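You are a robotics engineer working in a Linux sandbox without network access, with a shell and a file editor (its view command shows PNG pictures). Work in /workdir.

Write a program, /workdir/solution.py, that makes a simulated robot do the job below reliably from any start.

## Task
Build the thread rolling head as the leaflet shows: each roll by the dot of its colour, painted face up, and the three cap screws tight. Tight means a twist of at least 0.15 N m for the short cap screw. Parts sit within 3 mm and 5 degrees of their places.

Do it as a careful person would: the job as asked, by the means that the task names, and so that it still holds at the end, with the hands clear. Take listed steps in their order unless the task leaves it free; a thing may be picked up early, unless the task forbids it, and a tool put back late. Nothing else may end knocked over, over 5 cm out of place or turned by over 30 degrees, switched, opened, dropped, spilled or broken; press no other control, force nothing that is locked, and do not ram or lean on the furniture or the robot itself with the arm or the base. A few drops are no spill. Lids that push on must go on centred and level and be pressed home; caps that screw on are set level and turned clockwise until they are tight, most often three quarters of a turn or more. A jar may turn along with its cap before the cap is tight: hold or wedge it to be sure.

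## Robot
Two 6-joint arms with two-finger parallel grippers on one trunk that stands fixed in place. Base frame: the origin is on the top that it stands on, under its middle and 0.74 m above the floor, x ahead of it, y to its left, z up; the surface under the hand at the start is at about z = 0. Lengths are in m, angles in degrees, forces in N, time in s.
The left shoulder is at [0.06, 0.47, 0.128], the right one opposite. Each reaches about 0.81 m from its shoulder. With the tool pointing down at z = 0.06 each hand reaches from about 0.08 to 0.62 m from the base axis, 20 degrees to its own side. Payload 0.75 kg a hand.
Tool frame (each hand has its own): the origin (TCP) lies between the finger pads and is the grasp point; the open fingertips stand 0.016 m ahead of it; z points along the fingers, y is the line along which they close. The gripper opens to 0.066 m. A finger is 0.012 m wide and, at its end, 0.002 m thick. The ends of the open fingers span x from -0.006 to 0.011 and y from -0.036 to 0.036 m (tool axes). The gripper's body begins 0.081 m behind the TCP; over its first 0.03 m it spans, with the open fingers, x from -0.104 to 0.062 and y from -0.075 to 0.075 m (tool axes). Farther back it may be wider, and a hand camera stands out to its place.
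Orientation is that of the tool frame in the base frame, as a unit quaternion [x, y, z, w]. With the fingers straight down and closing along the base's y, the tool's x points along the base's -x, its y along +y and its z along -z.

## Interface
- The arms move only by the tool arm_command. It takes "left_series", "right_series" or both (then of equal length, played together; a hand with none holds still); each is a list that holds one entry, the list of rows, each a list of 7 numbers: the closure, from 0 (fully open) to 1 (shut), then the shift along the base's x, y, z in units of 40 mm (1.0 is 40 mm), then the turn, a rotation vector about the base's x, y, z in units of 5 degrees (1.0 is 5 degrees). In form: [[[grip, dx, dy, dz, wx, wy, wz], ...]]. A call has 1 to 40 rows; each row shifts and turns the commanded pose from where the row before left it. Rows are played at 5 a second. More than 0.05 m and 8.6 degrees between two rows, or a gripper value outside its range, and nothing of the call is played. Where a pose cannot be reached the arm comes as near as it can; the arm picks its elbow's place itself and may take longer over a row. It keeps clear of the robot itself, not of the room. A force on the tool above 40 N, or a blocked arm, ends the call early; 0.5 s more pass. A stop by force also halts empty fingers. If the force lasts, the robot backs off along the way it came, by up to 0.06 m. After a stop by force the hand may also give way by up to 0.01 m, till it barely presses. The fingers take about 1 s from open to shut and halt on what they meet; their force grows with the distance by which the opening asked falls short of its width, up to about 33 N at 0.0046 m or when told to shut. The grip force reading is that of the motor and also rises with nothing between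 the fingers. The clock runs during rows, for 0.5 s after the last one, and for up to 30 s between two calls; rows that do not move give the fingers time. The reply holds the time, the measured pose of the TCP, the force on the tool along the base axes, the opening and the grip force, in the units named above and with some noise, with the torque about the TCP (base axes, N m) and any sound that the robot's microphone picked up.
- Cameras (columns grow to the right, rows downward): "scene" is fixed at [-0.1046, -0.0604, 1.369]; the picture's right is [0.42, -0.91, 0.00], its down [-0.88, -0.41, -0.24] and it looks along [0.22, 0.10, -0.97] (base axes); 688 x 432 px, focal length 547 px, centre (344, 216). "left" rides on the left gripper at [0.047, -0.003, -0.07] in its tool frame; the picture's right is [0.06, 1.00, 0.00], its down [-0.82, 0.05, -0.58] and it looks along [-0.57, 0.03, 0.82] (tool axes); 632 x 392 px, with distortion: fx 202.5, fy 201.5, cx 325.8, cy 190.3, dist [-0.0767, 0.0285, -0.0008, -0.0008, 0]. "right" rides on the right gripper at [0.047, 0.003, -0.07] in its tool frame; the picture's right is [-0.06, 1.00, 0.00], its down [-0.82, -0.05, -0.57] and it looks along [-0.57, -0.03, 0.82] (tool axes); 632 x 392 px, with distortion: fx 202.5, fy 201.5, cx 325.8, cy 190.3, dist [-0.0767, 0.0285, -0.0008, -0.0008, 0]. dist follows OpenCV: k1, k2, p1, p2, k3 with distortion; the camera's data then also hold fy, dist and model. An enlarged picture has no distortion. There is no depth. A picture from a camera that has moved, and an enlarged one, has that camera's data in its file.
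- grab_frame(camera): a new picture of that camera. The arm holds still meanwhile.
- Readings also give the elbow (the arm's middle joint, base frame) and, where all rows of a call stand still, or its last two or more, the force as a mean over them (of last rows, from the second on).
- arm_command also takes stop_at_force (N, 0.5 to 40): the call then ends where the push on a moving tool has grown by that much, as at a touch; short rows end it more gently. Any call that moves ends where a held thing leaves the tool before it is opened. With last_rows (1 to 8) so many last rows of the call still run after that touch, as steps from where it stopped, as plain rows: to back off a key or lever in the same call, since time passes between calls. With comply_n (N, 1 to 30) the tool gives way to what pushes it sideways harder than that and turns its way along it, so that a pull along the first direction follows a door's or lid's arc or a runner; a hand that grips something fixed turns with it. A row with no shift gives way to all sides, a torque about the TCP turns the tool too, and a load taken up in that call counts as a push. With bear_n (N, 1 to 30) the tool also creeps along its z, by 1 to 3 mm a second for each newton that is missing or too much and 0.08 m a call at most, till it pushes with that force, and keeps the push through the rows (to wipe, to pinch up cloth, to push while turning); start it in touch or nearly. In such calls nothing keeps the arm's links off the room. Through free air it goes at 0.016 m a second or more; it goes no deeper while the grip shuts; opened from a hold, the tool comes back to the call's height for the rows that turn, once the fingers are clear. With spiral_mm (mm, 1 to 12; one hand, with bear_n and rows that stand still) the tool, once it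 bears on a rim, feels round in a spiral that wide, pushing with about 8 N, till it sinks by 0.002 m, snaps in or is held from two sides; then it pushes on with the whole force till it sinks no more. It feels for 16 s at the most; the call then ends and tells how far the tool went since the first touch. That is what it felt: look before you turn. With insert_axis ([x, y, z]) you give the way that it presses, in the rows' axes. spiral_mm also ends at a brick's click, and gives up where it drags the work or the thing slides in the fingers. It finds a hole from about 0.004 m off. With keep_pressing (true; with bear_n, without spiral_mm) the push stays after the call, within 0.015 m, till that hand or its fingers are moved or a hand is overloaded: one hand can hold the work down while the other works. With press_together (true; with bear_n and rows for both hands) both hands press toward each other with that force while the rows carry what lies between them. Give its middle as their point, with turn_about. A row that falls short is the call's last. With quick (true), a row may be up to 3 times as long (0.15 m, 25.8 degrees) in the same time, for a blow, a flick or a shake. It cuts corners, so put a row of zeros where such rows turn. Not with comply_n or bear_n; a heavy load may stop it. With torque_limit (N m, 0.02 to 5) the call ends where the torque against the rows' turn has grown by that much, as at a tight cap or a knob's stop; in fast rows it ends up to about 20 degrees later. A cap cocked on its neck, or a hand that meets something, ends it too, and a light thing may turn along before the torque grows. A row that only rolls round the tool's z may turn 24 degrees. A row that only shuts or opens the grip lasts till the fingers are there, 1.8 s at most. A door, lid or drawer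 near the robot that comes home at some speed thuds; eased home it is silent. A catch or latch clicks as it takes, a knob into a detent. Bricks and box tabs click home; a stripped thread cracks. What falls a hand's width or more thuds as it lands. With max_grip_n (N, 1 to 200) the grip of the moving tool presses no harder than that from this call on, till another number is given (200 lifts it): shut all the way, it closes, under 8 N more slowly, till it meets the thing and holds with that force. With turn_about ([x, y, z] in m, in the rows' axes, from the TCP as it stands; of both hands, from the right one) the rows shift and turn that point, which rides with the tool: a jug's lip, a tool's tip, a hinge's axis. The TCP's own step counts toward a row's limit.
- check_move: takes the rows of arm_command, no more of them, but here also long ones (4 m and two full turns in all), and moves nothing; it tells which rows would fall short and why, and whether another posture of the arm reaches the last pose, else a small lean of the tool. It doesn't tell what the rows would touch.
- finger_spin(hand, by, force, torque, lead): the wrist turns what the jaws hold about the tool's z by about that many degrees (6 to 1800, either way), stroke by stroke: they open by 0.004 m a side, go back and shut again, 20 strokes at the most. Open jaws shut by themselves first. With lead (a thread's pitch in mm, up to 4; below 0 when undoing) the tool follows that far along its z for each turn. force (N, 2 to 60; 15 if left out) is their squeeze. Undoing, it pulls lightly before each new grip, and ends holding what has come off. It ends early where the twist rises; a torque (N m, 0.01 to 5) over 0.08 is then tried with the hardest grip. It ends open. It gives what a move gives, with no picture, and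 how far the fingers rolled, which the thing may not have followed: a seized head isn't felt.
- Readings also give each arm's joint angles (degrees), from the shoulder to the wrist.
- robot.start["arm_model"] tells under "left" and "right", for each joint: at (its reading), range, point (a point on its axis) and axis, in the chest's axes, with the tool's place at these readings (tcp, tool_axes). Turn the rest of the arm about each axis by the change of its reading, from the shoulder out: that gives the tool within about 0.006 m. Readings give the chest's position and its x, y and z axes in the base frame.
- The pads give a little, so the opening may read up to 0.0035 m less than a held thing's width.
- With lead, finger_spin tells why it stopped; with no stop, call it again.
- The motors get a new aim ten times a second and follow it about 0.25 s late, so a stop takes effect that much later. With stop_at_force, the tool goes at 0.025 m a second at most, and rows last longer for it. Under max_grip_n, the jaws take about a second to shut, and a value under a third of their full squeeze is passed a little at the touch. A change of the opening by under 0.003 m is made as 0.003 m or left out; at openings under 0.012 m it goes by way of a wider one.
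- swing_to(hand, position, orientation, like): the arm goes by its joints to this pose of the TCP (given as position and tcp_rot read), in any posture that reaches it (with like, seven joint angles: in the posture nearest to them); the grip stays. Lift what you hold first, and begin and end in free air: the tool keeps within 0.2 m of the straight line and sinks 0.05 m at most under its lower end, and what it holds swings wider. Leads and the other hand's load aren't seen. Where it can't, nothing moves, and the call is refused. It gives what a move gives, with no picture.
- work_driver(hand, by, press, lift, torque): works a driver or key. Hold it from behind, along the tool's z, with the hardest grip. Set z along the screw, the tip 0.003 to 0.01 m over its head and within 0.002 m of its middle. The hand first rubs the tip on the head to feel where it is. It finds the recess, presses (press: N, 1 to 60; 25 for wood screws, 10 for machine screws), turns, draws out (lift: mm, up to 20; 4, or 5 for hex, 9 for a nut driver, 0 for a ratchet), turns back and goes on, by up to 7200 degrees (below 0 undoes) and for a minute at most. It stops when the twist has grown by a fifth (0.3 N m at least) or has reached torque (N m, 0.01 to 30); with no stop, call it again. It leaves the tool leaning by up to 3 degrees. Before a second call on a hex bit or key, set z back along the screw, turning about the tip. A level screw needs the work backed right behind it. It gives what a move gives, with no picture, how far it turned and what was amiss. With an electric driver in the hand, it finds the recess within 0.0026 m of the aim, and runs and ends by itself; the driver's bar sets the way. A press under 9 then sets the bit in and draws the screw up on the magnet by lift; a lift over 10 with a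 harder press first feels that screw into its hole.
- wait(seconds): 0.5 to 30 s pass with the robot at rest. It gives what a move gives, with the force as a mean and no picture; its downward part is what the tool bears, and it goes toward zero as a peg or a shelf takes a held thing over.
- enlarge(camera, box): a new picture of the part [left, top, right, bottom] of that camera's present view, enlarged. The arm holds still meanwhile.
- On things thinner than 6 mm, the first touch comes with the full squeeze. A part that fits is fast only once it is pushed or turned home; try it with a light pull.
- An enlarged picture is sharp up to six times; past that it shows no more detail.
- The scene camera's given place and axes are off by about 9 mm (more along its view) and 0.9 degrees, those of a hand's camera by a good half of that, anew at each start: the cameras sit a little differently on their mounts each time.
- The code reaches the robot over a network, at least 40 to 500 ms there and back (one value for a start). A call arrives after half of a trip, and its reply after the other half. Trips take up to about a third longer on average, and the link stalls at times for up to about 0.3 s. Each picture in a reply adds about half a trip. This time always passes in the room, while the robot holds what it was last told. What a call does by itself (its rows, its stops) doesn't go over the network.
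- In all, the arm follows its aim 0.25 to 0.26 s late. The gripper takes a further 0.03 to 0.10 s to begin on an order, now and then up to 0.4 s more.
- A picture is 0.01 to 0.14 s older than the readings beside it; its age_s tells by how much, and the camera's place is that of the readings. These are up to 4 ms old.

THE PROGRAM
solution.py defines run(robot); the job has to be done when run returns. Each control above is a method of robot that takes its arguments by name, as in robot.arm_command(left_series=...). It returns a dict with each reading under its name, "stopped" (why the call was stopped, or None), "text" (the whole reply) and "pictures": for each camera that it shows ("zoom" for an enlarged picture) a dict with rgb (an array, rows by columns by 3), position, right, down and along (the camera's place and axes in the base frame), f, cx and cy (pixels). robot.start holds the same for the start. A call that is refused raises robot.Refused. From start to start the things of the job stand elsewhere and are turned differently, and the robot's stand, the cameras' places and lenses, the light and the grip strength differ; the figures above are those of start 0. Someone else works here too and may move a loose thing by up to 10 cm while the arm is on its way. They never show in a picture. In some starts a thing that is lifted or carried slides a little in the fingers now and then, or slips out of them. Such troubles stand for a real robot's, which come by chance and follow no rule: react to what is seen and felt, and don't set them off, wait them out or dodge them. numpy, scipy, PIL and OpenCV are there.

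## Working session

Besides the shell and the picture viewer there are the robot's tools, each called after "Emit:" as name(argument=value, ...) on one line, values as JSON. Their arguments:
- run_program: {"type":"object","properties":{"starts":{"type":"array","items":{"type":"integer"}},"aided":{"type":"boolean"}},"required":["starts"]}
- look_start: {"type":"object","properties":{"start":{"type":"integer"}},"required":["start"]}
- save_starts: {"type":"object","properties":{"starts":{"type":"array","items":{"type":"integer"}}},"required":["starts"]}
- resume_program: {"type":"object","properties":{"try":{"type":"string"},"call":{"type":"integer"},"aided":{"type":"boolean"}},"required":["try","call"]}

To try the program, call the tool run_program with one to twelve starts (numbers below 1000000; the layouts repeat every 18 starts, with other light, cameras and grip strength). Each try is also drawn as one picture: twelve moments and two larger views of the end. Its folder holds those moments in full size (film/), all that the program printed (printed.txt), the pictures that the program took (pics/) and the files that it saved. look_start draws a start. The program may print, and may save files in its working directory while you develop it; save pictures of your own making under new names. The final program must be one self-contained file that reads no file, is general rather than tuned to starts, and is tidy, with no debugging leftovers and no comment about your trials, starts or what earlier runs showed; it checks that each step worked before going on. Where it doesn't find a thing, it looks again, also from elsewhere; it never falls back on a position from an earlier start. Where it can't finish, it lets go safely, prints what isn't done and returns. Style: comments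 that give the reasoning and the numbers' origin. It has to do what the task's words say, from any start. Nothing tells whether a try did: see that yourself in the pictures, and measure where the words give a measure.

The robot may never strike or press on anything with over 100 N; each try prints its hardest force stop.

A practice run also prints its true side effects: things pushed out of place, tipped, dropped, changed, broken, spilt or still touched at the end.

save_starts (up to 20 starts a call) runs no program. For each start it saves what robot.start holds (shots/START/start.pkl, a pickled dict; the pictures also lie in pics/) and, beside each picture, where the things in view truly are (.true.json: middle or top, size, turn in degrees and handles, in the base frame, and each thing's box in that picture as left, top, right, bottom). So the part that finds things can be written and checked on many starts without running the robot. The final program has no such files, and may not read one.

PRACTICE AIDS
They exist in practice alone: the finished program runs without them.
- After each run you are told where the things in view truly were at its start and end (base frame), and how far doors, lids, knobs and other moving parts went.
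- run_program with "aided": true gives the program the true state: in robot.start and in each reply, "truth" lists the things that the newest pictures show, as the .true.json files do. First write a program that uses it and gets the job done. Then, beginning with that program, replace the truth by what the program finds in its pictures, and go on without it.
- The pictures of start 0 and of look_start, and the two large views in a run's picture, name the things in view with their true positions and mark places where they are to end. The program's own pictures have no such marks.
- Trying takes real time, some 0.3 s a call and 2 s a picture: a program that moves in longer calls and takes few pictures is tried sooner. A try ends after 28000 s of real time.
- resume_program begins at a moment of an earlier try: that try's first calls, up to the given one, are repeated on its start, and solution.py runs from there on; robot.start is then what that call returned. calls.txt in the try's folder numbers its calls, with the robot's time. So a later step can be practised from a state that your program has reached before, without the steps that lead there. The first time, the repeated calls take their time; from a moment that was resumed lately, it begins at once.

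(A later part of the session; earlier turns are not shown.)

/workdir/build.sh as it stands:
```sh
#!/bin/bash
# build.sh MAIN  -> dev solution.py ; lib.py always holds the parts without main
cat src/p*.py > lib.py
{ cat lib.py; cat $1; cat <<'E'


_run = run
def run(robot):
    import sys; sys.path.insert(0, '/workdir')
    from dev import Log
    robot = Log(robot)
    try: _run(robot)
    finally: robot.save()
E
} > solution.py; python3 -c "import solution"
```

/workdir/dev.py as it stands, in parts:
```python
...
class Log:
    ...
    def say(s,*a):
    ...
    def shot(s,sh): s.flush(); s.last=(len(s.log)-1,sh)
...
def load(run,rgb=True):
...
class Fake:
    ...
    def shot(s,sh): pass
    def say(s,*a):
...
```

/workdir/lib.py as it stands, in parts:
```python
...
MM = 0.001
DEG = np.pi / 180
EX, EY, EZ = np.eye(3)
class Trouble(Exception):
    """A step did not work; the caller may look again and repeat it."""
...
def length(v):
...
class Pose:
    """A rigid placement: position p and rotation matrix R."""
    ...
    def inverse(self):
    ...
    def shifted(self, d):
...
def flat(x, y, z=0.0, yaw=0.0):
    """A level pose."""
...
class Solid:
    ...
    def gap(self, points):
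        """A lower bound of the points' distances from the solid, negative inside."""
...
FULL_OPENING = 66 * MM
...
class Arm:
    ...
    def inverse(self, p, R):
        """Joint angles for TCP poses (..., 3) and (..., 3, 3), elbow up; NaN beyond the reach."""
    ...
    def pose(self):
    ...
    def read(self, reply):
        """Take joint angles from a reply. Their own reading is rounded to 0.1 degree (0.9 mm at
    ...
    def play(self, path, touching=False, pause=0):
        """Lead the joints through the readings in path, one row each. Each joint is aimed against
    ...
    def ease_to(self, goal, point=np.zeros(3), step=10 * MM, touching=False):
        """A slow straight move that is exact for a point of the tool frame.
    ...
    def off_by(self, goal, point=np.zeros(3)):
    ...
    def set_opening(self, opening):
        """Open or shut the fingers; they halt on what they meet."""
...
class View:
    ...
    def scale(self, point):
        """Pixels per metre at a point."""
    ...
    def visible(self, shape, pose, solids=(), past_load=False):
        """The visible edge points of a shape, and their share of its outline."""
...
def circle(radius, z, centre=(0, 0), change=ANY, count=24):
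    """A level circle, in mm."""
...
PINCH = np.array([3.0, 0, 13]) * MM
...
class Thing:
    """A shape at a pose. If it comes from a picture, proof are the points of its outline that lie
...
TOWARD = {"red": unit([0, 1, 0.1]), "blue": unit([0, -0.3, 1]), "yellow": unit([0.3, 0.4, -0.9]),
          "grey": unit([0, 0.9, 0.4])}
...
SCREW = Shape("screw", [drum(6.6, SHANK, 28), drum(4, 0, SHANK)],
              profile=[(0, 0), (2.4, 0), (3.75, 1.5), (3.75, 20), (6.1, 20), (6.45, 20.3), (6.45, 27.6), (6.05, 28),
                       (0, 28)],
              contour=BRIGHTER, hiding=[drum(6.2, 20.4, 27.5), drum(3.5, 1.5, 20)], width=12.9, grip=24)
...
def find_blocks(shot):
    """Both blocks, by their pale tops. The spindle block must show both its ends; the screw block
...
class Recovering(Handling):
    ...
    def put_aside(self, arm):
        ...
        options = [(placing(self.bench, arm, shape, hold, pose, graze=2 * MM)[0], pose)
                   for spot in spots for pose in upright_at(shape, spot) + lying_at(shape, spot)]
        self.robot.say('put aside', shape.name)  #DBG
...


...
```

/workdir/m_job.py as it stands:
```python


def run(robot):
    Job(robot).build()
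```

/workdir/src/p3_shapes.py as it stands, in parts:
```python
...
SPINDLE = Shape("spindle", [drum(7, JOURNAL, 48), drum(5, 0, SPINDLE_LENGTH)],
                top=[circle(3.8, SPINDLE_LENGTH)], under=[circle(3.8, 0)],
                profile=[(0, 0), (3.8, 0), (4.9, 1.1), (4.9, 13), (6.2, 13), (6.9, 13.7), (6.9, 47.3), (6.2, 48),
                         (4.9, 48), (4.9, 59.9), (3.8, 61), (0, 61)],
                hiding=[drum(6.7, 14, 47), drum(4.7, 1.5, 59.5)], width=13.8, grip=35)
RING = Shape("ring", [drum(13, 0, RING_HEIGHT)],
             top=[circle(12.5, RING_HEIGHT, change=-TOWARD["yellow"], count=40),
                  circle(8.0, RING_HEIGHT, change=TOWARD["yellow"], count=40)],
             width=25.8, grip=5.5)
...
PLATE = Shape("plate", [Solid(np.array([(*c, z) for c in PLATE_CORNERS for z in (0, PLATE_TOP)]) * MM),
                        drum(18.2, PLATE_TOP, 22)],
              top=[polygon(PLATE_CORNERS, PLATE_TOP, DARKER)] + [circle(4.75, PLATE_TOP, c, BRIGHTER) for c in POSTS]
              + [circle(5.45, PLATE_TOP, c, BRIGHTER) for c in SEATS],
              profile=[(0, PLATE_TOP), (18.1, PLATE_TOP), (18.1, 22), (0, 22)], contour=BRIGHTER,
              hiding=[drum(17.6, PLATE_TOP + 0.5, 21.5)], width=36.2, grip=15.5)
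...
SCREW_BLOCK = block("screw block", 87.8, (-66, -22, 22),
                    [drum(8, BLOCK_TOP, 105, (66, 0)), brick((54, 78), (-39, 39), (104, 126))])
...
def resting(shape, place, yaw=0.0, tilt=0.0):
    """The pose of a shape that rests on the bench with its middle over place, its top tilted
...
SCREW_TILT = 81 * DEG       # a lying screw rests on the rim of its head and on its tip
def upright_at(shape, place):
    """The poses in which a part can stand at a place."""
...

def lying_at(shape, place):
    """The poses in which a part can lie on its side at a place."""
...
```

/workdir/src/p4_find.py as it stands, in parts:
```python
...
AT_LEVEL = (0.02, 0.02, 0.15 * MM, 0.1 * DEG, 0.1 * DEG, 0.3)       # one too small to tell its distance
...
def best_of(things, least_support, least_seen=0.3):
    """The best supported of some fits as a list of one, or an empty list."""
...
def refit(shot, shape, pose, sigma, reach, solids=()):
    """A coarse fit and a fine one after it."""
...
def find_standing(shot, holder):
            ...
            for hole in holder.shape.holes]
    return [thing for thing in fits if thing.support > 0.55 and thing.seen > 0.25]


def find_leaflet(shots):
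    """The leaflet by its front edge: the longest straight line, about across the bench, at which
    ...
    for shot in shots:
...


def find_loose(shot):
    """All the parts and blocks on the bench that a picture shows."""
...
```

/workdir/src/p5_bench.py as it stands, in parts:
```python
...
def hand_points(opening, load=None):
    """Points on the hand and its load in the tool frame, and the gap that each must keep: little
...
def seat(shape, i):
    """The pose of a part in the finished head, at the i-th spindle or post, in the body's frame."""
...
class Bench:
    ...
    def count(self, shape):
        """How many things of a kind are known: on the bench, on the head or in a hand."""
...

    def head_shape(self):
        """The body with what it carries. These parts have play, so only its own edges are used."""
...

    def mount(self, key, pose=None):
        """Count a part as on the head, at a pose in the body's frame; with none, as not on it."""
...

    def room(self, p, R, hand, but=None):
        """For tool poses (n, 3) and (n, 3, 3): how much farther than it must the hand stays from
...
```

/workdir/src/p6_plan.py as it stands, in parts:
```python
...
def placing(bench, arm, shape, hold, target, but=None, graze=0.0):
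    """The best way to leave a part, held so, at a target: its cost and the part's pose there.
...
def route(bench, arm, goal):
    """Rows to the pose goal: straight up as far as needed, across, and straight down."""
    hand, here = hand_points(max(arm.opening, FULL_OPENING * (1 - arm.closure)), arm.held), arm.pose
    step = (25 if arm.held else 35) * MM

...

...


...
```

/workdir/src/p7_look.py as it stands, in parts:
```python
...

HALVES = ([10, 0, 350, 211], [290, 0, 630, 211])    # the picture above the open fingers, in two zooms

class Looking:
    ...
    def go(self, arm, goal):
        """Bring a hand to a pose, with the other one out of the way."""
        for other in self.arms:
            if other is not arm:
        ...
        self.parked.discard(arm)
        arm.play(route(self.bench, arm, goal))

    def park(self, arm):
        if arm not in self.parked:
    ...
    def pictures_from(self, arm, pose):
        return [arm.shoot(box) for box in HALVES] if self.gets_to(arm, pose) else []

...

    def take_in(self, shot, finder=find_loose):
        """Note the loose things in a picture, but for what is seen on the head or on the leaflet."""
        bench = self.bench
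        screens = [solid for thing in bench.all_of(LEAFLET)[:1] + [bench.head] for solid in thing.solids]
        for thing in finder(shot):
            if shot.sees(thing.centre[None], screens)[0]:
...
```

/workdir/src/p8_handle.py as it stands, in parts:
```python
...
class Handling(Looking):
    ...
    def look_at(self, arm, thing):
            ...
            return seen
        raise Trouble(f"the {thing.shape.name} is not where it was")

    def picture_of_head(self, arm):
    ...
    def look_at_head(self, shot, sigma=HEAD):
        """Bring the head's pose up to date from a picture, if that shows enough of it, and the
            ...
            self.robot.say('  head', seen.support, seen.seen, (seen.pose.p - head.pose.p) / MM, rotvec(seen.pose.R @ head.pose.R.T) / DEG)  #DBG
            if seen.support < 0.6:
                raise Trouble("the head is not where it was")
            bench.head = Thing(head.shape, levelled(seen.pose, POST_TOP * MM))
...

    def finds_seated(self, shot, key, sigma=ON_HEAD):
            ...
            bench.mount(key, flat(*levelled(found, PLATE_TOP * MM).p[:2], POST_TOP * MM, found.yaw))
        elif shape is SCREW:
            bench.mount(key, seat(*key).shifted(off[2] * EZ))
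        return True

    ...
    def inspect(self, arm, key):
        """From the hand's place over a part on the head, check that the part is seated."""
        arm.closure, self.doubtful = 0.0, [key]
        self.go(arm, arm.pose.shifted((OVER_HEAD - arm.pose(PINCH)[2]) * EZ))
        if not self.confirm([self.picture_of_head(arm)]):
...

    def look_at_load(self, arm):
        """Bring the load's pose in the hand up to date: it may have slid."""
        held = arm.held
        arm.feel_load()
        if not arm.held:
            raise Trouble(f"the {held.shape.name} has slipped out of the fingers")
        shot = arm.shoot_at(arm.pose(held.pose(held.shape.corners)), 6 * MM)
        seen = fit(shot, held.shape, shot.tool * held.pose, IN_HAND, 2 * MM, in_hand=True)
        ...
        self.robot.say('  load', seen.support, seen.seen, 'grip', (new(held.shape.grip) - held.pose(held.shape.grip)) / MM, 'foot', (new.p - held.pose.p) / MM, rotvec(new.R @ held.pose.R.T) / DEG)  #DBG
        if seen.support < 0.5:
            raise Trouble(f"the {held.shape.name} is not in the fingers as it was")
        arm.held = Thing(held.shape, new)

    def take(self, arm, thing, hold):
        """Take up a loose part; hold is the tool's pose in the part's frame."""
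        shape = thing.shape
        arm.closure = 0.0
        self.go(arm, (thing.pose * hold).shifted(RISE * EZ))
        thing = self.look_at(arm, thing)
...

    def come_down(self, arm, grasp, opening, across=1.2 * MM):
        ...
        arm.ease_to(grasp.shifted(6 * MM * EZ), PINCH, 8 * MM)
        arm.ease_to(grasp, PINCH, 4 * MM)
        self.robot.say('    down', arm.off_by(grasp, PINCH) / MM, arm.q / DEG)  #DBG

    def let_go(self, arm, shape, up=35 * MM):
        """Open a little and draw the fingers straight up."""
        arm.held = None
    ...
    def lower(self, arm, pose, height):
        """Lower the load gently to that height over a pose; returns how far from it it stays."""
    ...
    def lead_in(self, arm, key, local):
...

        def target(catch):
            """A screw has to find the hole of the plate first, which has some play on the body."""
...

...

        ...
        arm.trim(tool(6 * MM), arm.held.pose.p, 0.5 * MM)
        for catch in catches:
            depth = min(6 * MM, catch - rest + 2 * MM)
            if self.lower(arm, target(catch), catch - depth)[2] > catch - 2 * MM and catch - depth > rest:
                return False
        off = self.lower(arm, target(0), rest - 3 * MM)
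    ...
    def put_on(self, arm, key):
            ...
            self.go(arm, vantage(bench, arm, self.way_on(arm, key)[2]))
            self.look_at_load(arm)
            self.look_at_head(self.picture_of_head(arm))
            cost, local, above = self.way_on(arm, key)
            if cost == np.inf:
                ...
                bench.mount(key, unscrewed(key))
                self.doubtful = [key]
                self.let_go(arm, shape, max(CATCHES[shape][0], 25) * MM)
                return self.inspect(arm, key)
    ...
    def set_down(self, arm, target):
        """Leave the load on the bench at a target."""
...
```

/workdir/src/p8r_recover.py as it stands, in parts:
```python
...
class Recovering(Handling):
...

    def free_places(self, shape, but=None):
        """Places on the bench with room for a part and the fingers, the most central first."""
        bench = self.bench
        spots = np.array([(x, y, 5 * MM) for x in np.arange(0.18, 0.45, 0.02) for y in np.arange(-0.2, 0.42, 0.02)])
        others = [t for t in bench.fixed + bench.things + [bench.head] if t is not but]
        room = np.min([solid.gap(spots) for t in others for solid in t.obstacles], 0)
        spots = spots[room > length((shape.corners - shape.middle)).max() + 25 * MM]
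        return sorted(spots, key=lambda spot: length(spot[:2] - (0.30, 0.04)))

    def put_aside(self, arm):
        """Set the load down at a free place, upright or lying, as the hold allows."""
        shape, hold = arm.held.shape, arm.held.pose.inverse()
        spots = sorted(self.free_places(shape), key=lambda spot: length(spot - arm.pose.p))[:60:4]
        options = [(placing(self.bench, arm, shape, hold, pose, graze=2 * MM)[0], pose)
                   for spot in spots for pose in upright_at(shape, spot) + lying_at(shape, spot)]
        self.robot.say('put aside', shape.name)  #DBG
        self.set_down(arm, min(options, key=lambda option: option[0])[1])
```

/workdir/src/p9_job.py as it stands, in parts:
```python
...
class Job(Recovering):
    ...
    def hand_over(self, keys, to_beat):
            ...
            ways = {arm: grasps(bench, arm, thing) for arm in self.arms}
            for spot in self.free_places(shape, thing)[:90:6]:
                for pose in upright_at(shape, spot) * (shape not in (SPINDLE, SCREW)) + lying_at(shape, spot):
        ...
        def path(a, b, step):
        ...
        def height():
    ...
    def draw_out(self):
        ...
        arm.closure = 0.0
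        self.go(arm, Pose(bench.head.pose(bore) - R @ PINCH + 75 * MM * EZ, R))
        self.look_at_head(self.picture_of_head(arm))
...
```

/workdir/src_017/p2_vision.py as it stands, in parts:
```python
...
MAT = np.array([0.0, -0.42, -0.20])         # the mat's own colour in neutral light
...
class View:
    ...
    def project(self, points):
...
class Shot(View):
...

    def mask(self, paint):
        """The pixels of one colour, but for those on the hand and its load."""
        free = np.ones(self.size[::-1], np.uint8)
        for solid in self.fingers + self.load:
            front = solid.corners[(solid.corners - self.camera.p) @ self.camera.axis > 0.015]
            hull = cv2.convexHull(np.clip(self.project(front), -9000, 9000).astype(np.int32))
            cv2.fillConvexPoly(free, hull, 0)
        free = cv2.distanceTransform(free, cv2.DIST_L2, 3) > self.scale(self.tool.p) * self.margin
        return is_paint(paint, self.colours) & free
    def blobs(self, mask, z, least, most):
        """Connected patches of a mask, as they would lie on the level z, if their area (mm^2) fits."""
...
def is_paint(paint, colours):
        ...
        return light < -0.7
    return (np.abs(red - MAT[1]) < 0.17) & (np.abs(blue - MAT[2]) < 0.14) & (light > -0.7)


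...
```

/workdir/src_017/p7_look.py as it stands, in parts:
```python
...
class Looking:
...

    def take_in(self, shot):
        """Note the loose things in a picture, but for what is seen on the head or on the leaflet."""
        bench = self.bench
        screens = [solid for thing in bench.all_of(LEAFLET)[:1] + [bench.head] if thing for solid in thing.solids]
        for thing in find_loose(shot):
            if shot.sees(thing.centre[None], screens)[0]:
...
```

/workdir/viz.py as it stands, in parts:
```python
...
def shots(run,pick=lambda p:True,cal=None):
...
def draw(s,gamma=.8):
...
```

View /workdir/v/a.png

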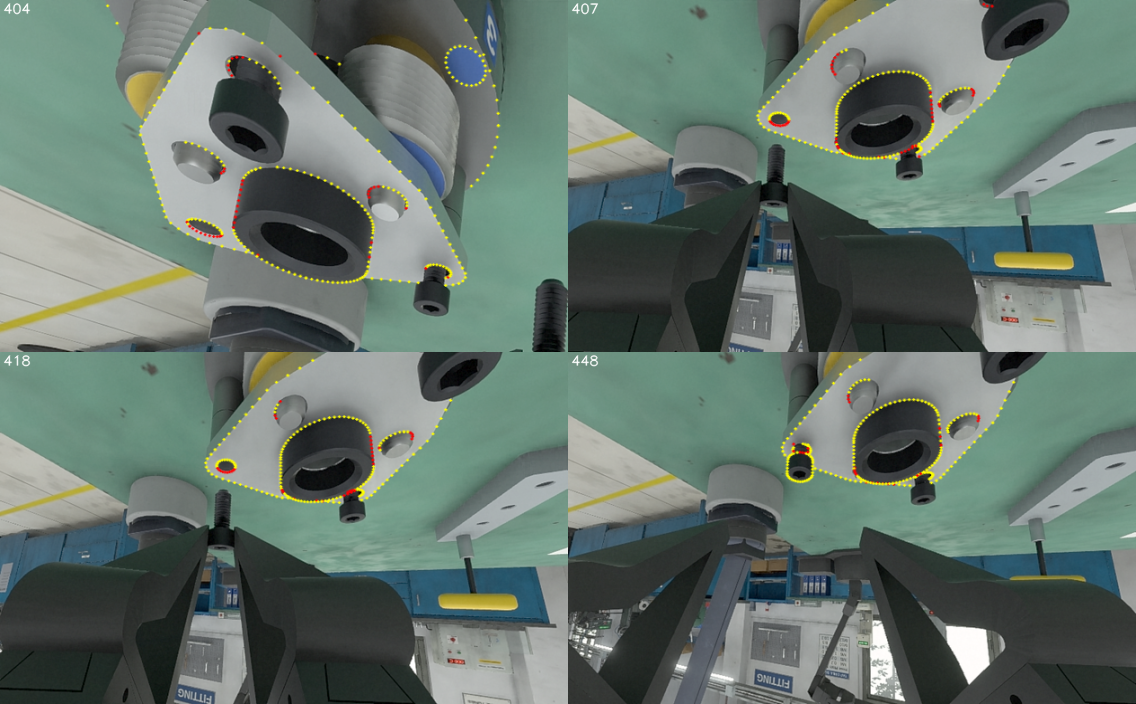

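```bash
cd /workdir && grep -n -B19 -A28 "seated plate" runs/023_start29/say.txt | cut -c1-150; python3 - <<'E'
import pickle
lg,notes=pickle.load(open('/workdir/runs/023_start29/log.pkl','rb'))
for i in range(316,332):
    print(i,lg[i][0],[(t['name'][:9],t['centre'],t['yaw'],t['tilt']) for t in lg[i][2].get('truth',[]) if 'plate' in t['name'] or 'body' in t['name'] ])
E
```

```text
162-[304 518s]   lower to 20.5 [ 0.3  1.2 20. ] [-0.4  0.5  1. ] 35.2
163-[305 521s]   lower to -3.0 [ 0.9 -0.6  0.5] [-1.8  3.7 10.9] 35.2
164-[309 526s]   head 0.95 0.54 [-0.  -0.2 -0.1] [ 0.  0. -0.]
165-[309 526s]   seated yellow roll 2 0.5 0.95 [-0.5  0.1  1.4] [ 0.1 -0.1  0. ]
166-[309 526s] fetch plate left 4.47 [246.4 383.5  11.1] lean 7.51
167-[311 530s]   look plate [ 92 100  91 100] [0.3 0.4 0.2] 0.29
168-[313 534s]     trim -1.28 [-0.1  1.4 -0.3]
169-[314 535s]     trim -0.15 [-0.5  0.4 -0.3]
170-[316 539s]     down [0.7 0.7 0.7] [-19.3  -9.3 142.8  -5.1  50.6 -32. ]
171-[317 541s]   shut 36.0 27.8 [-0.7  0.2 -0.4]
172-[318 543s] deliver plate 0 0.82 lean 7.29
173-[320 546s]   slid? 0.76 0.75 [-0. -0.  0.]
174-[320 546s]   load 0.76 0.72 grip [ 0.1 -0.1  0.4] foot [-0.1 -0.1  0.4] [-0.  -0.8 -0.2]
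175-[321 546s]   head 0.94 0.47 [0.1 0.3 0.1] [ 0.  -0.  -0.1]
176-[325 552s]     trim -0.33 [ 0.2  0.3 -0. ]
177-[326 555s]   lower to 6.8 [ 1.1 -0.3  6.6] [-0.9 -0.8 -1.4] 35.0
178-[327 557s]   lower to -3.0 [-0.3 -0.7  0.6] [-1.2  1.2  9.1] 35.0
179-[331 562s]   head 0.96 0.34 [-0.2 -0.2 -0.4] [-0. -0.  0.]
180-[331 562s]   play plate 0 0.71 0.83 [-0.1  0.8  0.2] [-0.1 -0.   5. ]
181:[331 562s]   seated plate 0 0.69 0.83 [-0.1  0.8  0.3] [-0.3 -0.1  5. ]
182-[331 562s] fetch screw left 10.23 [439.8 -61.6   6.1] lean 43.5
183-[333 566s]   look screw [91 90 91 90] [0.4 1.  0.8] 1.02
184-[335 570s]     trim -0.35 [ 0.3  0.1 -1.8]
185-[337 574s]     down [-0.2 -0.7 -0.4] [-45.5  46.3  67.9 -43.2  38.2  72.7]
186-[338 576s]   shut 11.9 27.8 [0.2 0.  1.1]
187-[339 578s] deliver screw 0 2.82 lean 37.61
188-[341 582s]   load 0.91 0.45 grip [ 0.8 -0.   0.6] foot [0.9 0.  0.6] [-0.   0.3 -0.2]
189-[342 582s]   head 0.98 0.36 [0.1 0.3 0.2] [-0.1  0.  -0. ]
190-[342 582s]   play plate 0 0.8 0.79 [-0.2  0.9  0. ] [ 0.3 -0.1  5.1]
191-[345 587s]   head 1.0 0.27 [-0.1 -0.2 -0.1] [-0.  0.  0.]
192-[345 587s]   play plate 0 0.79 0.23 [-0.3  0.8 -0.2] [ 0.  -0.   4.8]
193-[346 589s]     trim 0.73 [-1.   0.5 -0.1]
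194-[347 590s]     trim -0.08 [-0.3  0.8 -0.4]
195-[348 592s]   lower to 14.0 [-0.1  0.2 13.7] [0.7 0.2 1. ] 11.9
196-[349 595s]   lower to 6.0 [-0.1  0.2  9. ] [-3.3  7.6  6.4] 11.9
197-[350 596s]   lower to 5.0 [-0.1  0.2  8.1] [ 2.2 -3.3 14.2] 11.8
198-[354 602s]   head 0.98 0.33 [ 0.2 -0.1  0. ] [-0. -0. -0.]
199-[354 602s]   play plate 0 0.83 0.55 [-0.1  1.1 -0.2] [-0.1 -0.1  3.7]
200-[354 602s]   seated screw 0 1.0 0.7 [-0.   0.   8.4] [-0.2 -0.   0. ]
201-[354 602s] fetch screw left 10.48 [303.8 -22.1   6.1] lean 21.0
202-[356 605s]   look screw [92 94 92 94] [0.1 1.6 0.9] 1.3
203-[358 609s]     trim 0.41 [ 0.4 -1.8 -0.5]
204-[360 613s]     down [-0.  -0.5  0.9] [-59.7  32.2  85.3 -12.2  43.7  38.4]
205-[361 615s]   shut 11.9 28.6 [-1.8 -0.6  0. ]
206-[362 617s] deliver screw 2 6.75 lean 59.63
207-[364 622s]   load 0.92 0.63 grip [-0.2  0.  -0.2] foot [-0.1  0.5 -0.1] [-0.   0.2 -1.3]
208-[365 622s]   head 0.92 0.28 [-0.   0.2  0.1] [-0. -0. -0.]
209-[365 622s]   play plate 0 0.9 0.2 [ 0.3  1.1 -0.1] [0.  0.  4.1]
316 arm_command [('rolling h', [0.188, 0.118, 0.035], -41.0, 0), ('front pla', [0.259, 0.38, 0.011], -130.0, 0)]
317 arm_command [('rolling h', [0.188, 0.118, 0.035], -41.0, 0), ('front pla', [0.259, 0.38, 0.011], -130.0, 0)]
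318 arm_command [('rolling h', [0.188, 0.118, 0.035], -41.0, 0), ('front pla', [0.259, 0.38, 0.039], -130.0, 1)]
319 arm_command [('rolling h', [0.188, 0.118, 0.035], -41.0, 0), ('front pla', [0.235, 0.183, 0.126], -161.0, 0)]
320 enlarge [('rolling h', [0.188, 0.118, 0.035], -41.0, 0), ('front pla', [0.235, 0.183, 0.126], -161.0, 0)]
321 enlarge [('rolling h', [0.188, 0.118, 0.035], -41.0, 0), ('front pla', [0.235, 0.183, 0.126], -161.0, 0)]
322 arm_command [('rolling h', [0.188, 0.118, 0.035], -41.0, 0), ('front pla', [0.19, 0.11, 0.128], -161.0, 1)]
323 arm_command [('rolling h', [0.188, 0.118, 0.035], -41.0, 0), ('front pla', [0.191, 0.11, 0.107], -161.0, 1)]
324 enlarge [('rolling h', [0.188, 0.118, 0.035], -41.0, 0), ('front pla', [0.191, 0.11, 0.107], -161.0, 1)]
325 arm_command [('rolling h', [0.188, 0.118, 0.035], -41.0, 0), ('front pla', [0.192, 0.111, 0.099], -161.0, 1)]
326 arm_command [('rolling h', [0.188, 0.118, 0.035], -41.0, 0), ('front pla', [0.193, 0.11, 0.086], -156.0, 4)]
327 arm_command [('rolling h', [0.188, 0.118, 0.035], -41.0, 0), ('front pla', [0.193, 0.11, 0.08], -156.0, 0)]
328 arm_command [('rolling h', [0.188, 0.118, 0.035], -41.0, 0), ('front pla', [0.192, 0.11, 0.08], -156.0, 0)]
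329 arm_command [('rolling h', [0.188, 0.118, 0.035], -41.0, 0), ('front pla', [0.192, 0.11, 0.08], -156.0, 0)]
330 arm_command [('rolling h', [0.188, 0.118, 0.035], -41.0, 0), ('front pla', [0.192, 0.11, 0.08], -156.0, 0)]
331 enlarge [('rolling h', [0.188, 0.118, 0.035], -41.0, 0), ('front pla', [0.192, 0.11, 0.08], -156.0, 0)]
```

```bash
cd /workdir && cp -r src src_023
grep -h "  load" runs/023_*/say.txt | awk '{print $4}' | sort -n | head -8 | tr '\n' ' '; python3 - <<'E'
def sub(f,*pairs):
    s=open(f).read()
    for a,b in pairs:
        assert s.count(a)==1,(f,a,s.count(a)); s=s.replace(a,b)
    open(f,'w').write(s)
sub('src/p4_find.py',("if thing.support > 0.55 and thing.seen > 0.25]","if thing.support > 0.55 and len(thing.proof) >= 22]"))
sub('src/p6_plan.py',("hand_points(max(arm.opening, FULL_OPENING * (1 - arm.closure)), arm.held), arm.pose","hand_points(arm.opening, arm.held), arm.pose"))
sub('src/p7_look.py',('''        """Bring a hand to a pose, with the other one out of the way."""
''','''        """Bring a hand to a pose, with the other one out of the way. Empty fingers end as wide
        open as there is room for, since they then hide the least."""
'''),('''        arm.play(route(self.bench, arm, goal))

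    def park''','''        wide = arm.opening if arm.held else max(
            (FULL_OPENING, 50 * MM, 35 * MM, 20 * MM),
            key=lambda opening: min(self.bench.room(goal.p[None], goal.R[None], hand_points(opening))[0], 5 * MM))
        if wide < arm.opening - 3 * MM:
            arm.set_opening(wide)
        arm.play(route(self.bench, arm, goal))
        if wide > arm.opening + 3 * MM:
            arm.set_opening(wide)

    def park'''),('''        if not arm.held:
            arm.closure = 0.0       # open fingers hide the least
''',''))
sub('src/p8_handle.py',('''        raise Trouble(f"the {thing.shape.name} is not where it was")
''','''        arm.shunned.append(arm.q)       # it may only be hard to see from here
        raise Trouble(f"the {thing.shape.name} is not where it was")
'''),('''            if seen.support < 0.6:
''','''            # Light can wash out half of its edges; the rest will do if they are where they were.
            if seen.support < (0.4 if length(seen.centre - head.centre) < 1 * MM else 0.6):
'''),('''        elif shape is SCREW:
            bench.mount(key, seat(*key).shifted(off[2] * EZ))
''','''        elif shape is SCREW and abs(off[2] - bench.height(key)) > 1.5 * MM:     # else its turns tell more
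            bench.mount(key, seat(*key).shifted(off[2] * EZ))
'''),("        arm.closure, self.doubtful = 0.0, [key]\n","        self.doubtful = [key]\n"),
('''        shape = thing.shape
        arm.closure = 0.0
''','''        shape = thing.shape
'''),('''        """Bring the load's pose in the hand up to date: it may have slid."""''','''        """Bring the load's pose in the hand up to date, as it may have slid; returns whether the
        picture told it."""'''),('''        if seen.support < 0.5:
            raise Trouble(f"the {held.shape.name} is not in the fingers as it was")
        arm.held = Thing(held.shape, new)
''','''        if seen.support >= 0.5:
            arm.held = Thing(held.shape, new)
        return seen.support >= 0.5
'''),('''        arm.ease_to(grasp, PINCH, 4 * MM)
''','''        arm.ease_to(grasp, PINCH, 4 * MM)
        if abs(arm.off_by(grasp, PINCH)[2]) > 2 * MM:
            self.robot.say('    again', arm.off_by(grasp, PINCH) / MM)  #DBG
            arm.ease_to(grasp, PINCH, 4 * MM)
'''),('''        for catch in catches:
            depth''','''        for catch in catches:
            if length(target(catch).p - target(catches[0]).p) > 1 * MM:     # push the plate into line
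                self.lower(arm, target(catch), catch + 3 * MM)
            depth'''),('''            self.look_at_load(arm)
            self.look_at_head(self.picture_of_head(arm))
''','''            if not self.look_at_load(arm):
                self.put_aside(arm)
                raise Trouble(f"the {shape.name} was not in the fingers as it had been taken")
            self.look_at_head(self.picture_of_head(arm))
'''))
sub('src/p5_bench.py',('''    def head_shape(self):''','''    def height(self, key):
        """How far a part on the head is above its seat."""
        return self.mounted[key].pose.p[2] - seat(*key).p[2]

    def head_shape(self):'''))
# free_places / put_aside move to Handling (free_places to Bench)
s=open('src/p8r_recover.py').read(); a=s.index("\n    def free_places"); open('src/p8r_recover.py','w').write(s[:a])
sub('src/p5_bench.py',('''    def room(self, p''','''    def free_places(self, shape, but=None):
        """Places on the bench with room for a part and the fingers, the most central first."""
        spots = np.array([(x, y, 5 * MM) for x in np.arange(0.18, 0.45, 0.02) for y in np.arange(-0.2, 0.42, 0.02)])
        others = [t for t in self.fixed + self.things + [self.head] if t is not but]
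        room = np.min([solid.gap(spots) for t in others for solid in t.obstacles], 0)
        spots = spots[room > length((shape.corners - shape.middle)).max() + 25 * MM]
        return sorted(spots, key=lambda spot: length(spot[:2] - (0.30, 0.04)))

    def room(self, p'''))
open('src/p8_handle.py','a').write('''
    def put_aside(self, arm):
        """Set the load down at a free place nearby, upright or lying, as the hold allows. If the
        fingertips reach past it, it is let go that much higher."""
        shape, hold = arm.held.shape, arm.held.pose.inverse()
        spots = sorted(self.bench.free_places(shape), key=lambda spot: length(spot - arm.pose.p))[:60:4]
        self.robot.say('put aside', shape.name)  #DBG
        for up in (0, 4 * MM, 8 * MM):
            poses = [pose.shifted(up * EZ) for spot in spots for pose in resting_poses(shape, spot)]
            cost = [placing(self.bench, arm, shape, hold, pose, graze=2 * MM)[0] for pose in poses]
            if min(cost, default=np.inf) < np.inf:
                return self.set_down(arm, poses[np.argmin(cost)])
        raise Trouble(f"there is no place for the {shape.name}")
''')
sub('src/p9_job.py',("self.free_places(","bench.free_places("),("        arm.closure = 0.0\n        self.go(arm, Pose(bench","        self.go(arm, Pose(bench"))
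E
cat > sub.py <<'E'
def sub(f,*pairs):
    s=open(f).read()
    for a,b in pairs:
        assert s.count(a)==1,(f,a,s.count(a)); s=s.replace(a,b)
    open(f,'w').write(s)
def cut(f,a,b,new):
    s=open(f).read(); i=s.index(a); j=s.index(b,i) if b else len(s); open(f,'w').write(s[:i]+new+s[j:])
E
python3 - <<'E'
import sys; sys.path.insert(0,'/workdir')
from dev import *
lg,notes,ps=load('/workdir/runs/023_start25',False)
print([(p['i'],p['cam'][0]) for p in ps if 161<p['i']<260])
E
grep -n "TROUBLE\|survey:\|closer" runs/023_start25/say.txt | cut -c1-200 | head -8
```

```text
0.62 0.65 0.65 0.67 0.67 0.67 0.67 0.68 [(167, 'l'), (168, 'l'), (170, 'l'), (171, 'l'), (173, 'l'), (174, 'l'), (177, 'r'), (178, 'r'), (180, 'r'), (181, 'r'), (183, 'r'), (184, 'r'), (186, 'r'), (189, 'l'), (191, 'l'), (193, 'l'), (194, 'l'), (196, 'l'), (197, 'l'), (199, 'l'), (200, 'l'), (202, 'l'), (203, 'l'), (205, 'l'), (206, 'l'), (208, 'l'), (209, 'l'), (211, 'l'), (212, 'l'), (214, 'l'), (215, 'l'), (217, 'l'), (218, 'l'), (221, 'r'), (222, 'r'), (224, 'r'), (225, 'r'), (227, 'r'), (228, 'r'), (230, 'r'), (231, 'r'), (233, 'r'), (234, 'r'), (236, 'r'), (237, 'r'), (239, 'r'), (240, 'r'), (242, 'r'), (243, 'r'), (245, 'r'), (246, 'r'), (253, 'l'), (254, 'l'), (256, 'l'), (257, 'l'), (259, 'l')]
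4:[53 76s] survey: missing ['screw block'] head [139.9 273.   -0.3] 0.99 leaflet(442,-24) leaflet(442,-20) spindle block(391,73) spindle(385,117) spindle(391,73) spindle(396,30) ring(202,136) ring(246
5:[56 87s] closer: missing ['screw block']
6:[59 89s] closer: missing ['screw block']
7:[62 92s] closer: missing ['screw block']
8:[65 96s] closer: missing ['screw block']
9:[68 99s] closer: missing ['screw block']
10:[71 105s] closer: missing ['screw block']
11:[74 110s] closer: missing ['screw block']
```

```bash
cd /workdir && for r in runs/023_*; do echo -n "${r:14}:$(awk '/fetch|draw out/{exit} /closer:/{n++} END{print n+0}' $r/say.txt) "; done; echo; grep -n "closer\|survey:" runs/023_start25/say.txt | cut -c1-90 | sed -n 8,22p; python3 pv.py runs/023_start25 v/a.png 168 171 177 180 178 183
```

```text
18:0 19:0 20:0 21:0 22:0 23:0 24:0 25:18 26:0 27:0 28:0 29:0 
11:[74 110s] closer: missing ['screw block']
12:[77 112s] closer: missing ['screw block']
13:[80 115s] closer: missing ['screw block']
14:[84 123s] closer: missing ['screw block']
15:[87 125s] closer: missing ['screw block']
16:[90 128s] closer: missing ['screw block']
17:[93 132s] closer: missing ['screw block']
18:[96 135s] closer: missing ['screw block']
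19:[99 137s] closer: missing ['screw block']
20:[102 142s] closer: missing ['screw block']
21:[105 144s] closer: missing ['screw block']
22:[108 150s] closer: missing ['screw block']
60:[184 273s] survey: missing ['spindle'] head [139.7 273.   -0.2] 0.99 leaflet(442,-24) l
69:[194 298s] closer: missing ['spindle']
70:[197 300s] closer: missing ['spindle']
```

View /workdir/v/a.png

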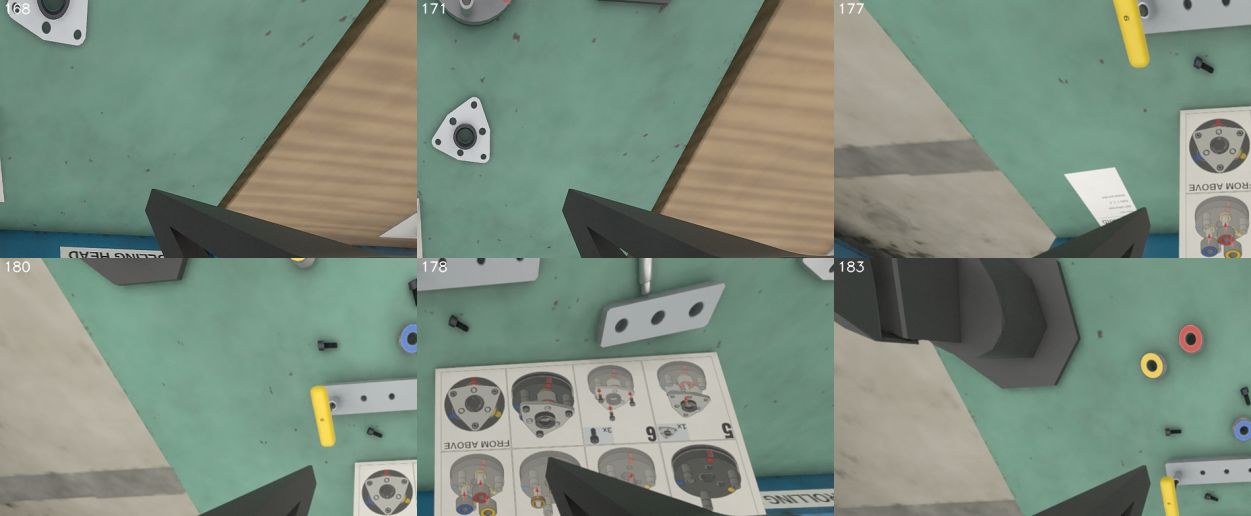

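```bash
cd /workdir && python3 - <<'E'
from sub import *
sub('src/p3_shapes.py',('''def lying_at(shape, place):''','''def resting_poses(shape, place):
    return upright_at(shape, place) + lying_at(shape, place)


def lying_at(shape, place):'''))
E
./build.sh m_job.py; cat > t1.py <<'E'
from viz import *
lg,notes,A,S=shots('runs/023_start25',lambda p:p['tag']=='survey' and p['i']<110)
B=[t for t in lg[0][2]['truth'] if t['name']=='screw block'][0]; print(B)
ims=[];L=[]
for s in S:
    P=flat(B['centre'][0]-.009,B['centre'][1],0,B['yaw']*DEG); sh=s.visible(SCREW_BLOCK,P)[1]
    if sh>.6: f=find_blocks(s); print(s.p['i'],round(sh,2),[t.shape.name for t in f]); s.fits=s.fits[-0:0]; ims.append(draw(s)); L.append(s.p['i'])
sheet(ims[:6],'v/a.png',3,.66,L)
E
python3 t1.py
```

```text
Traceback (most recent call last):
  File "/workdir/t1.py", line 3, in <module>
    B=[t for t in lg[0][2]['truth'] if t['name']=='screw block'][0]; print(B)
      ~~~~~~~~~~~~~~~~~~~~~~~~~~~~~~~~~~~~~~~~~~~~~~~~~~~~~~~~~~^^^
IndexError: list index out of range
```

View /workdir/v/a.png

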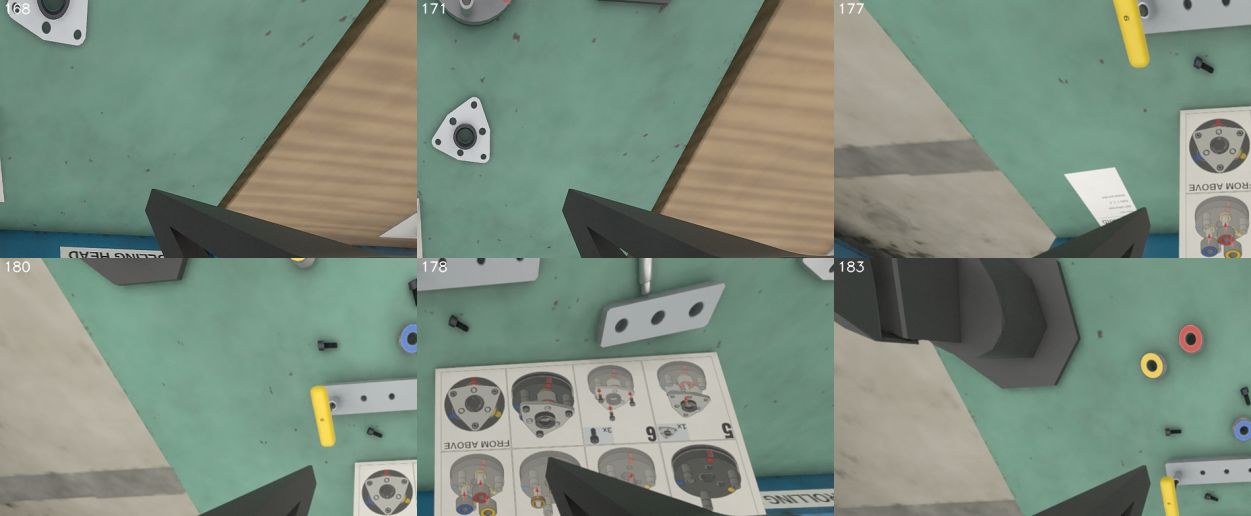

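```bash
cd /workdir && sed -i "s/B=\[t for t in lg\[0\]\[2\]\['truth'\] if t\['name'\]=='screw block'\]\[0\]/B=truths(lg)['screw block'][0]/" t1.py && python3 t1.py
```

```text
{'name': 'screw block', 'centre': [0.32, -0.18, 0.028], 'size': [0.176, 0.044, 0.055], 'yaw': -90.0, 'tilt': 0, 'foot_top_z': [0.0, 0.055]}
6 0.72 ['spindle block']
9 0.69 []
16 0.82 []
17 0.77 ['spindle block']
19 0.83 []
20 0.83 []
61 1.0 []
86 0.7 []
87 0.61 ['spindle block']
92 0.79 []
96 0.77 []
99 0.77 []
```

View /workdir/v/a.png

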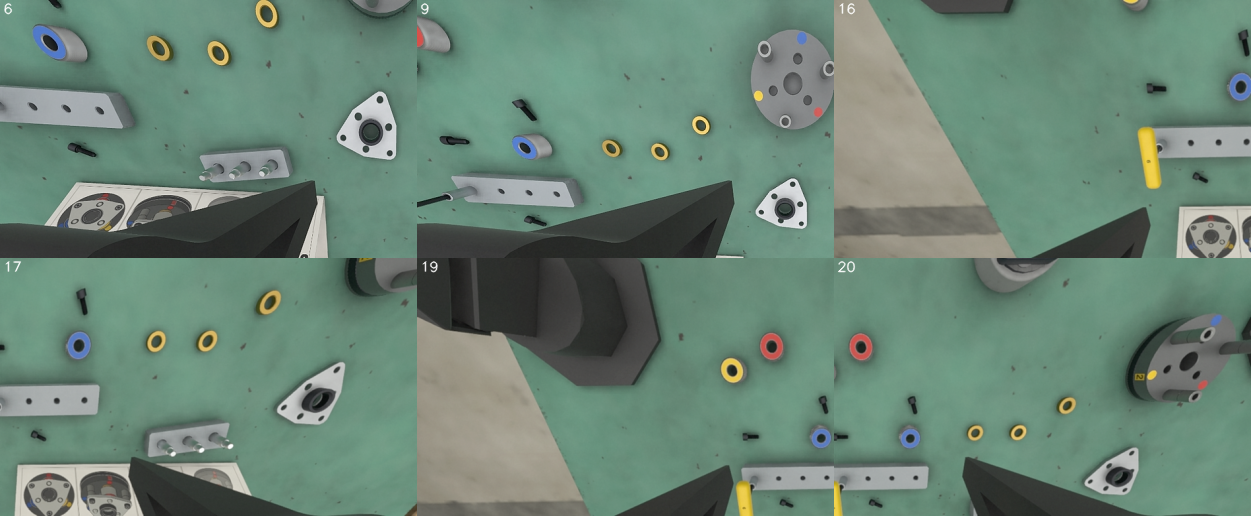

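```bash
cd /workdir && python3 - <<'E'
from sub import *
sub('src/p7_look.py',('''HALVES = ([10, 0, 350, 211], [290, 0, 630, 211])    # the picture above the open fingers, in two zooms''',
'''# The picture above the open fingers, in zooms that overlap by a block's length.
ZOOMS = [[left, 0, left + 340, 211] for left in (10, 150, 290)]'''),("for box in HALVES","for box in ZOOMS"),
('''    def take_in(self, shot, finder=find_loose):
        """Note the loose things in a picture, but for what is seen on the head or on the leaflet."""
        bench = self.bench
''','''    def take_in(self, shot):
        """Note the loose things in a picture, but for what is seen on the head or on the leaflet."""
        bench = self.bench
'''),("for thing in finder(shot):","for thing in find_loose(shot):"))
sub('src/p2_vision.py',('''    def mask(self, paint):
        """The pixels of one colour, but for those on the hand and its load."""
        free = np.ones(self.size[::-1], np.uint8)
        for solid in self.fingers + self.load:
            front = solid.corners[(solid.corners - self.camera.p) @ self.camera.axis > 0.015]
            hull = cv2.convexHull(np.clip(self.project(front), -9000, 9000).astype(np.int32))
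            cv2.fillConvexPoly(free, hull, 0)
''','''    def mask(self, paint, solids=()):
        """The pixels of one colour, but for those on the hand, its load and the solids."""
        free = np.ones(self.size[::-1], np.uint8)
        for solid in self.fingers + self.load + list(solids):
            front = solid.corners[(solid.corners - self.camera.p) @ self.camera.axis > 0.015]
            if len(front):
                hull = cv2.convexHull(np.clip(self.project(front), -9000, 9000).astype(np.int32))
                cv2.fillConvexPoly(free, hull, 0)
'''),('''    return (np.abs(red - MAT[1]) < 0.17) & (np.abs(blue - MAT[2]) < 0.14) & (light > -0.7)
''','''    mat = (np.abs(red - MAT[1]) < 0.17) & (np.abs(blue - MAT[2]) < 0.14) & (light > -0.7)
    return mat if paint == "mat" else ~mat
'''))
cut('src/p3_shapes.py','def resting_poses',None,'''def lying_at(shape, place):
    """The poses in which a part can lie on its side at a place."""
    yaws = np.arange(0 if shape in (RING, PLATE) else 8) * 45 * DEG
    return [resting(shape, place, yaw, SCREW_TILT if shape is SCREW else np.pi / 2) for yaw in yaws]


def overturned_at(shape, place):
    """The poses in which a part can stand on its head at a place, if that makes a difference."""
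    return [] if shape in (RING, SPINDLE) else [resting(shape, place, pose.yaw, np.pi) for pose in upright_at(shape, place)]
''')
sub('src/p8_handle.py',("for pose in resting_poses(shape, spot)]","for pose in upright_at(shape, spot) + lying_at(shape, spot)]"))
sub('src/p4_find.py',('''def find_leaflet(shots):''','''def find_fallen(shot, shape, known):
    """A dropped part, however it has come to rest, by the patches on the mat that the known things
    do not account for."""
    solids = [solid for thing in known for solid in thing.solids]
    area = shape.width * shape.height / MM**2
    found = []
    for blob in shot.blobs(shot.mask("not mat", solids), shape.width / 2, 0.3 * area, 8 * area):
        if not (0 < blob.centre[0] < 0.65 and abs(blob.centre[1]) < 0.65):
            continue
        poses = [pose for poses_at in (upright_at, lying_at, overturned_at) for pose in poses_at(shape, blob.centre)]
        fits = [refit(shot, shape, flat(*blob.centre[:2], 0, blob.yaw) * flat(*-blob.centre[:2]) * pose, AT_LEVEL, 6 * MM, solids) for pose in poses]
        shot.arm.robot.say(shape.name, blob.centre / MM, blob.area, np.array([f.support * 100 for f in fits]).astype(int), max(fits, key=lambda f: f.support).seen)  #DBG
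        found += best_of(fits, 0.6, 0.6)
    return found


def find_leaflet(shots):'''))
E
./build.sh m_job.py; ls runs/023_start25/*.pkl | tr '\n' ' '; cat > t1.py <<'E'
from viz import *; from off2 import ck; import time,sys
run='runs/023_start25'; J=ck(run,int(sys.argv[1])); K=J.bench.fixed+J.bench.things+[J.bench.head]
lg,notes,A,S=shots(run,lambda p:p['tag']=='survey' and 165<p['i']<225 and p['i'] not in (186,189,191))
ims=[];L=[]; t=time.time()
for s in S:
    print(s.p['i'],end=' ')
    f=find_fallen(s,SPINDLE,K)
    for x in f: print('FOUND',x.centre/MM,x.pose.axis,x.support,x.seen)
print(time.time()-t)
E
python3 t1.py 247 2>&1 | cut -c1-150 | tail -50
```

```text
runs/023_start25/ck_108.pkl runs/023_start25/ck_131.pkl runs/023_start25/ck_152.pkl runs/023_start25/ck_161.pkl runs/023_start25/ck_246.pkl runs/023_start25/ck_332.pkl runs/023_start25/ck_418.pkl runs/023_start25/ck_504.pkl runs/023_start25/ck_590.pkl runs/023_start25/ck_676.pkl runs/023_start25/ck_762.pkl runs/023_start25/ck_848.pkl runs/023_start25/log.pkl Traceback (most recent call last):
  File "/workdir/t1.py", line 2, in <module>
    run='runs/023_start25'; J=ck(run,int(sys.argv[1])); K=J.bench.fixed+J.bench.things+[J.bench.head]
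                              ~~^^^^^^^^^^^^^^^^^^^^^^
  File "/workdir/off2.py", line 5, in ck
    J=dev.load_job(dev.Fake(lg),vars(lib),f'{run}/ck_{n}.pkl')
  File "/workdir/dev.py", line 65, in load_job
    job=object.__new__(G[cls]); job.__dict__.update(U(open(path,'rb')).load()); return job
                                                      ~~~~^^^^^^^^^^^
FileNotFoundError: [Errno 2] No such file or directory: 'runs/023_start25/ck_247.pkl'
```

```bash
cd /workdir && python3 t1.py 246 2>&1 | cut -c1-150 | tail -50
```

```text
167 spindle [356.1  45.9   6.9] 256.7504773289663 [20 45 19 31 40 44 17 31 34] 0.24812030075187969
168 170 spindle [338.9  38.3   6.9] 686.2043155252435 [18 46 27 15 25 45 27 12 24] 0.9389312977099237
171 173 174 177 178 spindle [350.1  45.2   6.9] 405.84850701455275 [27 41 17 17 33 40 21 19 41] 0.4304635761589404
180 181 spindle [339.4  39.8   6.9] 687.5619946873647 [30 52 23  9 26 52 23  9 26] 0.9281045751633987
183 184 193 194 spindle [338.1  38.9   6.9] 594.7350473071617 [20 69 21  8 34 63 23  9 33] 0.695364238410596
FOUND [341.16325757  37.24993492   6.99802515] [-9.00922677e-01 -4.33979641e-01  3.06420416e-05] 0.6982781007615003 0.695364238410596
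196 spindle [339.3  39.3   6.9] 625.1655711028059 [34 63 28  7 23 63 29  8 23] 0.9393939393939394
FOUND [341.19649776  37.07791456   6.99356149] [ 9.03620431e-01  4.28334117e-01 -1.97329238e-05] 0.6340246035354186 0.9393939393939394
197 199 200 202 203 205 206 208 209 211 212 214 215 217 218 221 spindle [339.9  38.8   6.9] 835.090181309444 [16 47 21  3 28 46 19  5 26] 0.7911392405
222 224 1.5610897541046143
```

```bash
cd /workdir && cat > t2.py <<'E'
from viz import *; from off2 import ck
run='runs/023_start25'
lg,notes,A,S=shots(run,lambda p:p['i'] in (170,181,194,196,221,178))
ims=[]
for s in S:
    P=resting(SPINDLE,(.3412,.0372),np.arctan2(.43,.902),np.pi/2); t=refit(s,SPINDLE,P,AT_LEVEL,3*MM); s.fits=s.fits[-1:]
    old=SPINDLE.contour; SPINDLE.contour=-TOWARD['grey']; t2=refit(s,SPINDLE,P,AT_LEVEL,3*MM); SPINDLE.contour=old; s.fits=s.fits[:1]
    print(s.p['i'],t.support,t2.support,t.centre/MM,t2.centre/MM,s.scale(t.centre))
    c=s.project(t.centre); k=4; M=np.array([[k,0,316-k*c[0]],[0,k,196-k*c[1]]]); im=cv2.warpAffine(draw0(s),M,(632,392),flags=cv2.INTER_CUBIC)
    for (x,y),g in zip(*s.fits[0]): cv2.circle(im,(int((x*k+M[0,2])*8),int((y*k+M[1,2])*8)),12,(0,255,255) if g>.5 else (0,0,255),-1,cv2.LINE_AA,3)
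    ims.append(im)
sheet(ims,'v/a.png',3,.66)
print([t for t in S[0].p['truth'] if t['name']=='roll spindle' or 'spindle' in t['name']])
E
python3 t2.py
```

```text
170 0.4799786685592187 0.41947171540562106 [340.77708783  34.77294528   7.00094283] [340.13233012  37.91678254   6.99434866] 952.543374604333
178 0.6627460312173523 0.27718035366487315 [341.10615669  36.41157372   7.00273975] [341.43997026  36.4375772    7.00034015] 1275.5348319692314
181 0.5066731304791051 0.3213579757665219 [341.36496375  36.46310679   7.00656493] [341.68445406  35.39604354   6.99884566] 932.995976926621
194 0.5802632480555956 0.4034840103819437 [339.87649396  36.63956082   6.99026026] [338.98576712  37.84796299   6.9982448 ] 1249.045477972822
196 0.6413732339942123 0.40626750311449894 [341.18943269  37.08365278   6.99330189] [339.90294254  38.2756626    6.99954509] 1255.6250352383524
221 0.4944454216116656 0.3094604465754507 [339.96927993  36.80187494   6.99720641] [341.57274984  35.90800025   6.99938934] 1270.426329201993
[{'name': 'roll spindle', 'centre': [0.149, 0.245, 0.052], 'size': [0.014, 0.014, 0.061], 'yaw': -25.0, 'tilt': 0, 'foot_top_z': [0.021, 0.082]}, {'name': 'roll spindle', 'centre': [0.157, 0.293, 0.052], 'size': [0.014, 0.014, 0.061], 'yaw': -69.0, 'tilt': 0, 'foot_top_z': [0.021, 0.082]}, {'name': 'roll spindle', 'centre': [0.338, 0.038, 0.007], 'size': [0.014, 0.014, 0.061], 'yaw': 116.0, 'tilt': 90, 'foot_top_z': [-0.001, 0.015]}, {'name': 'spindle block', 'centre': [0.389, 0.07, 0.011], 'size': [0.132, 0.044, 0.022], 'yaw': -83.0, 'tilt': 0, 'foot_top_z': [0.0, 0.022]}]
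```

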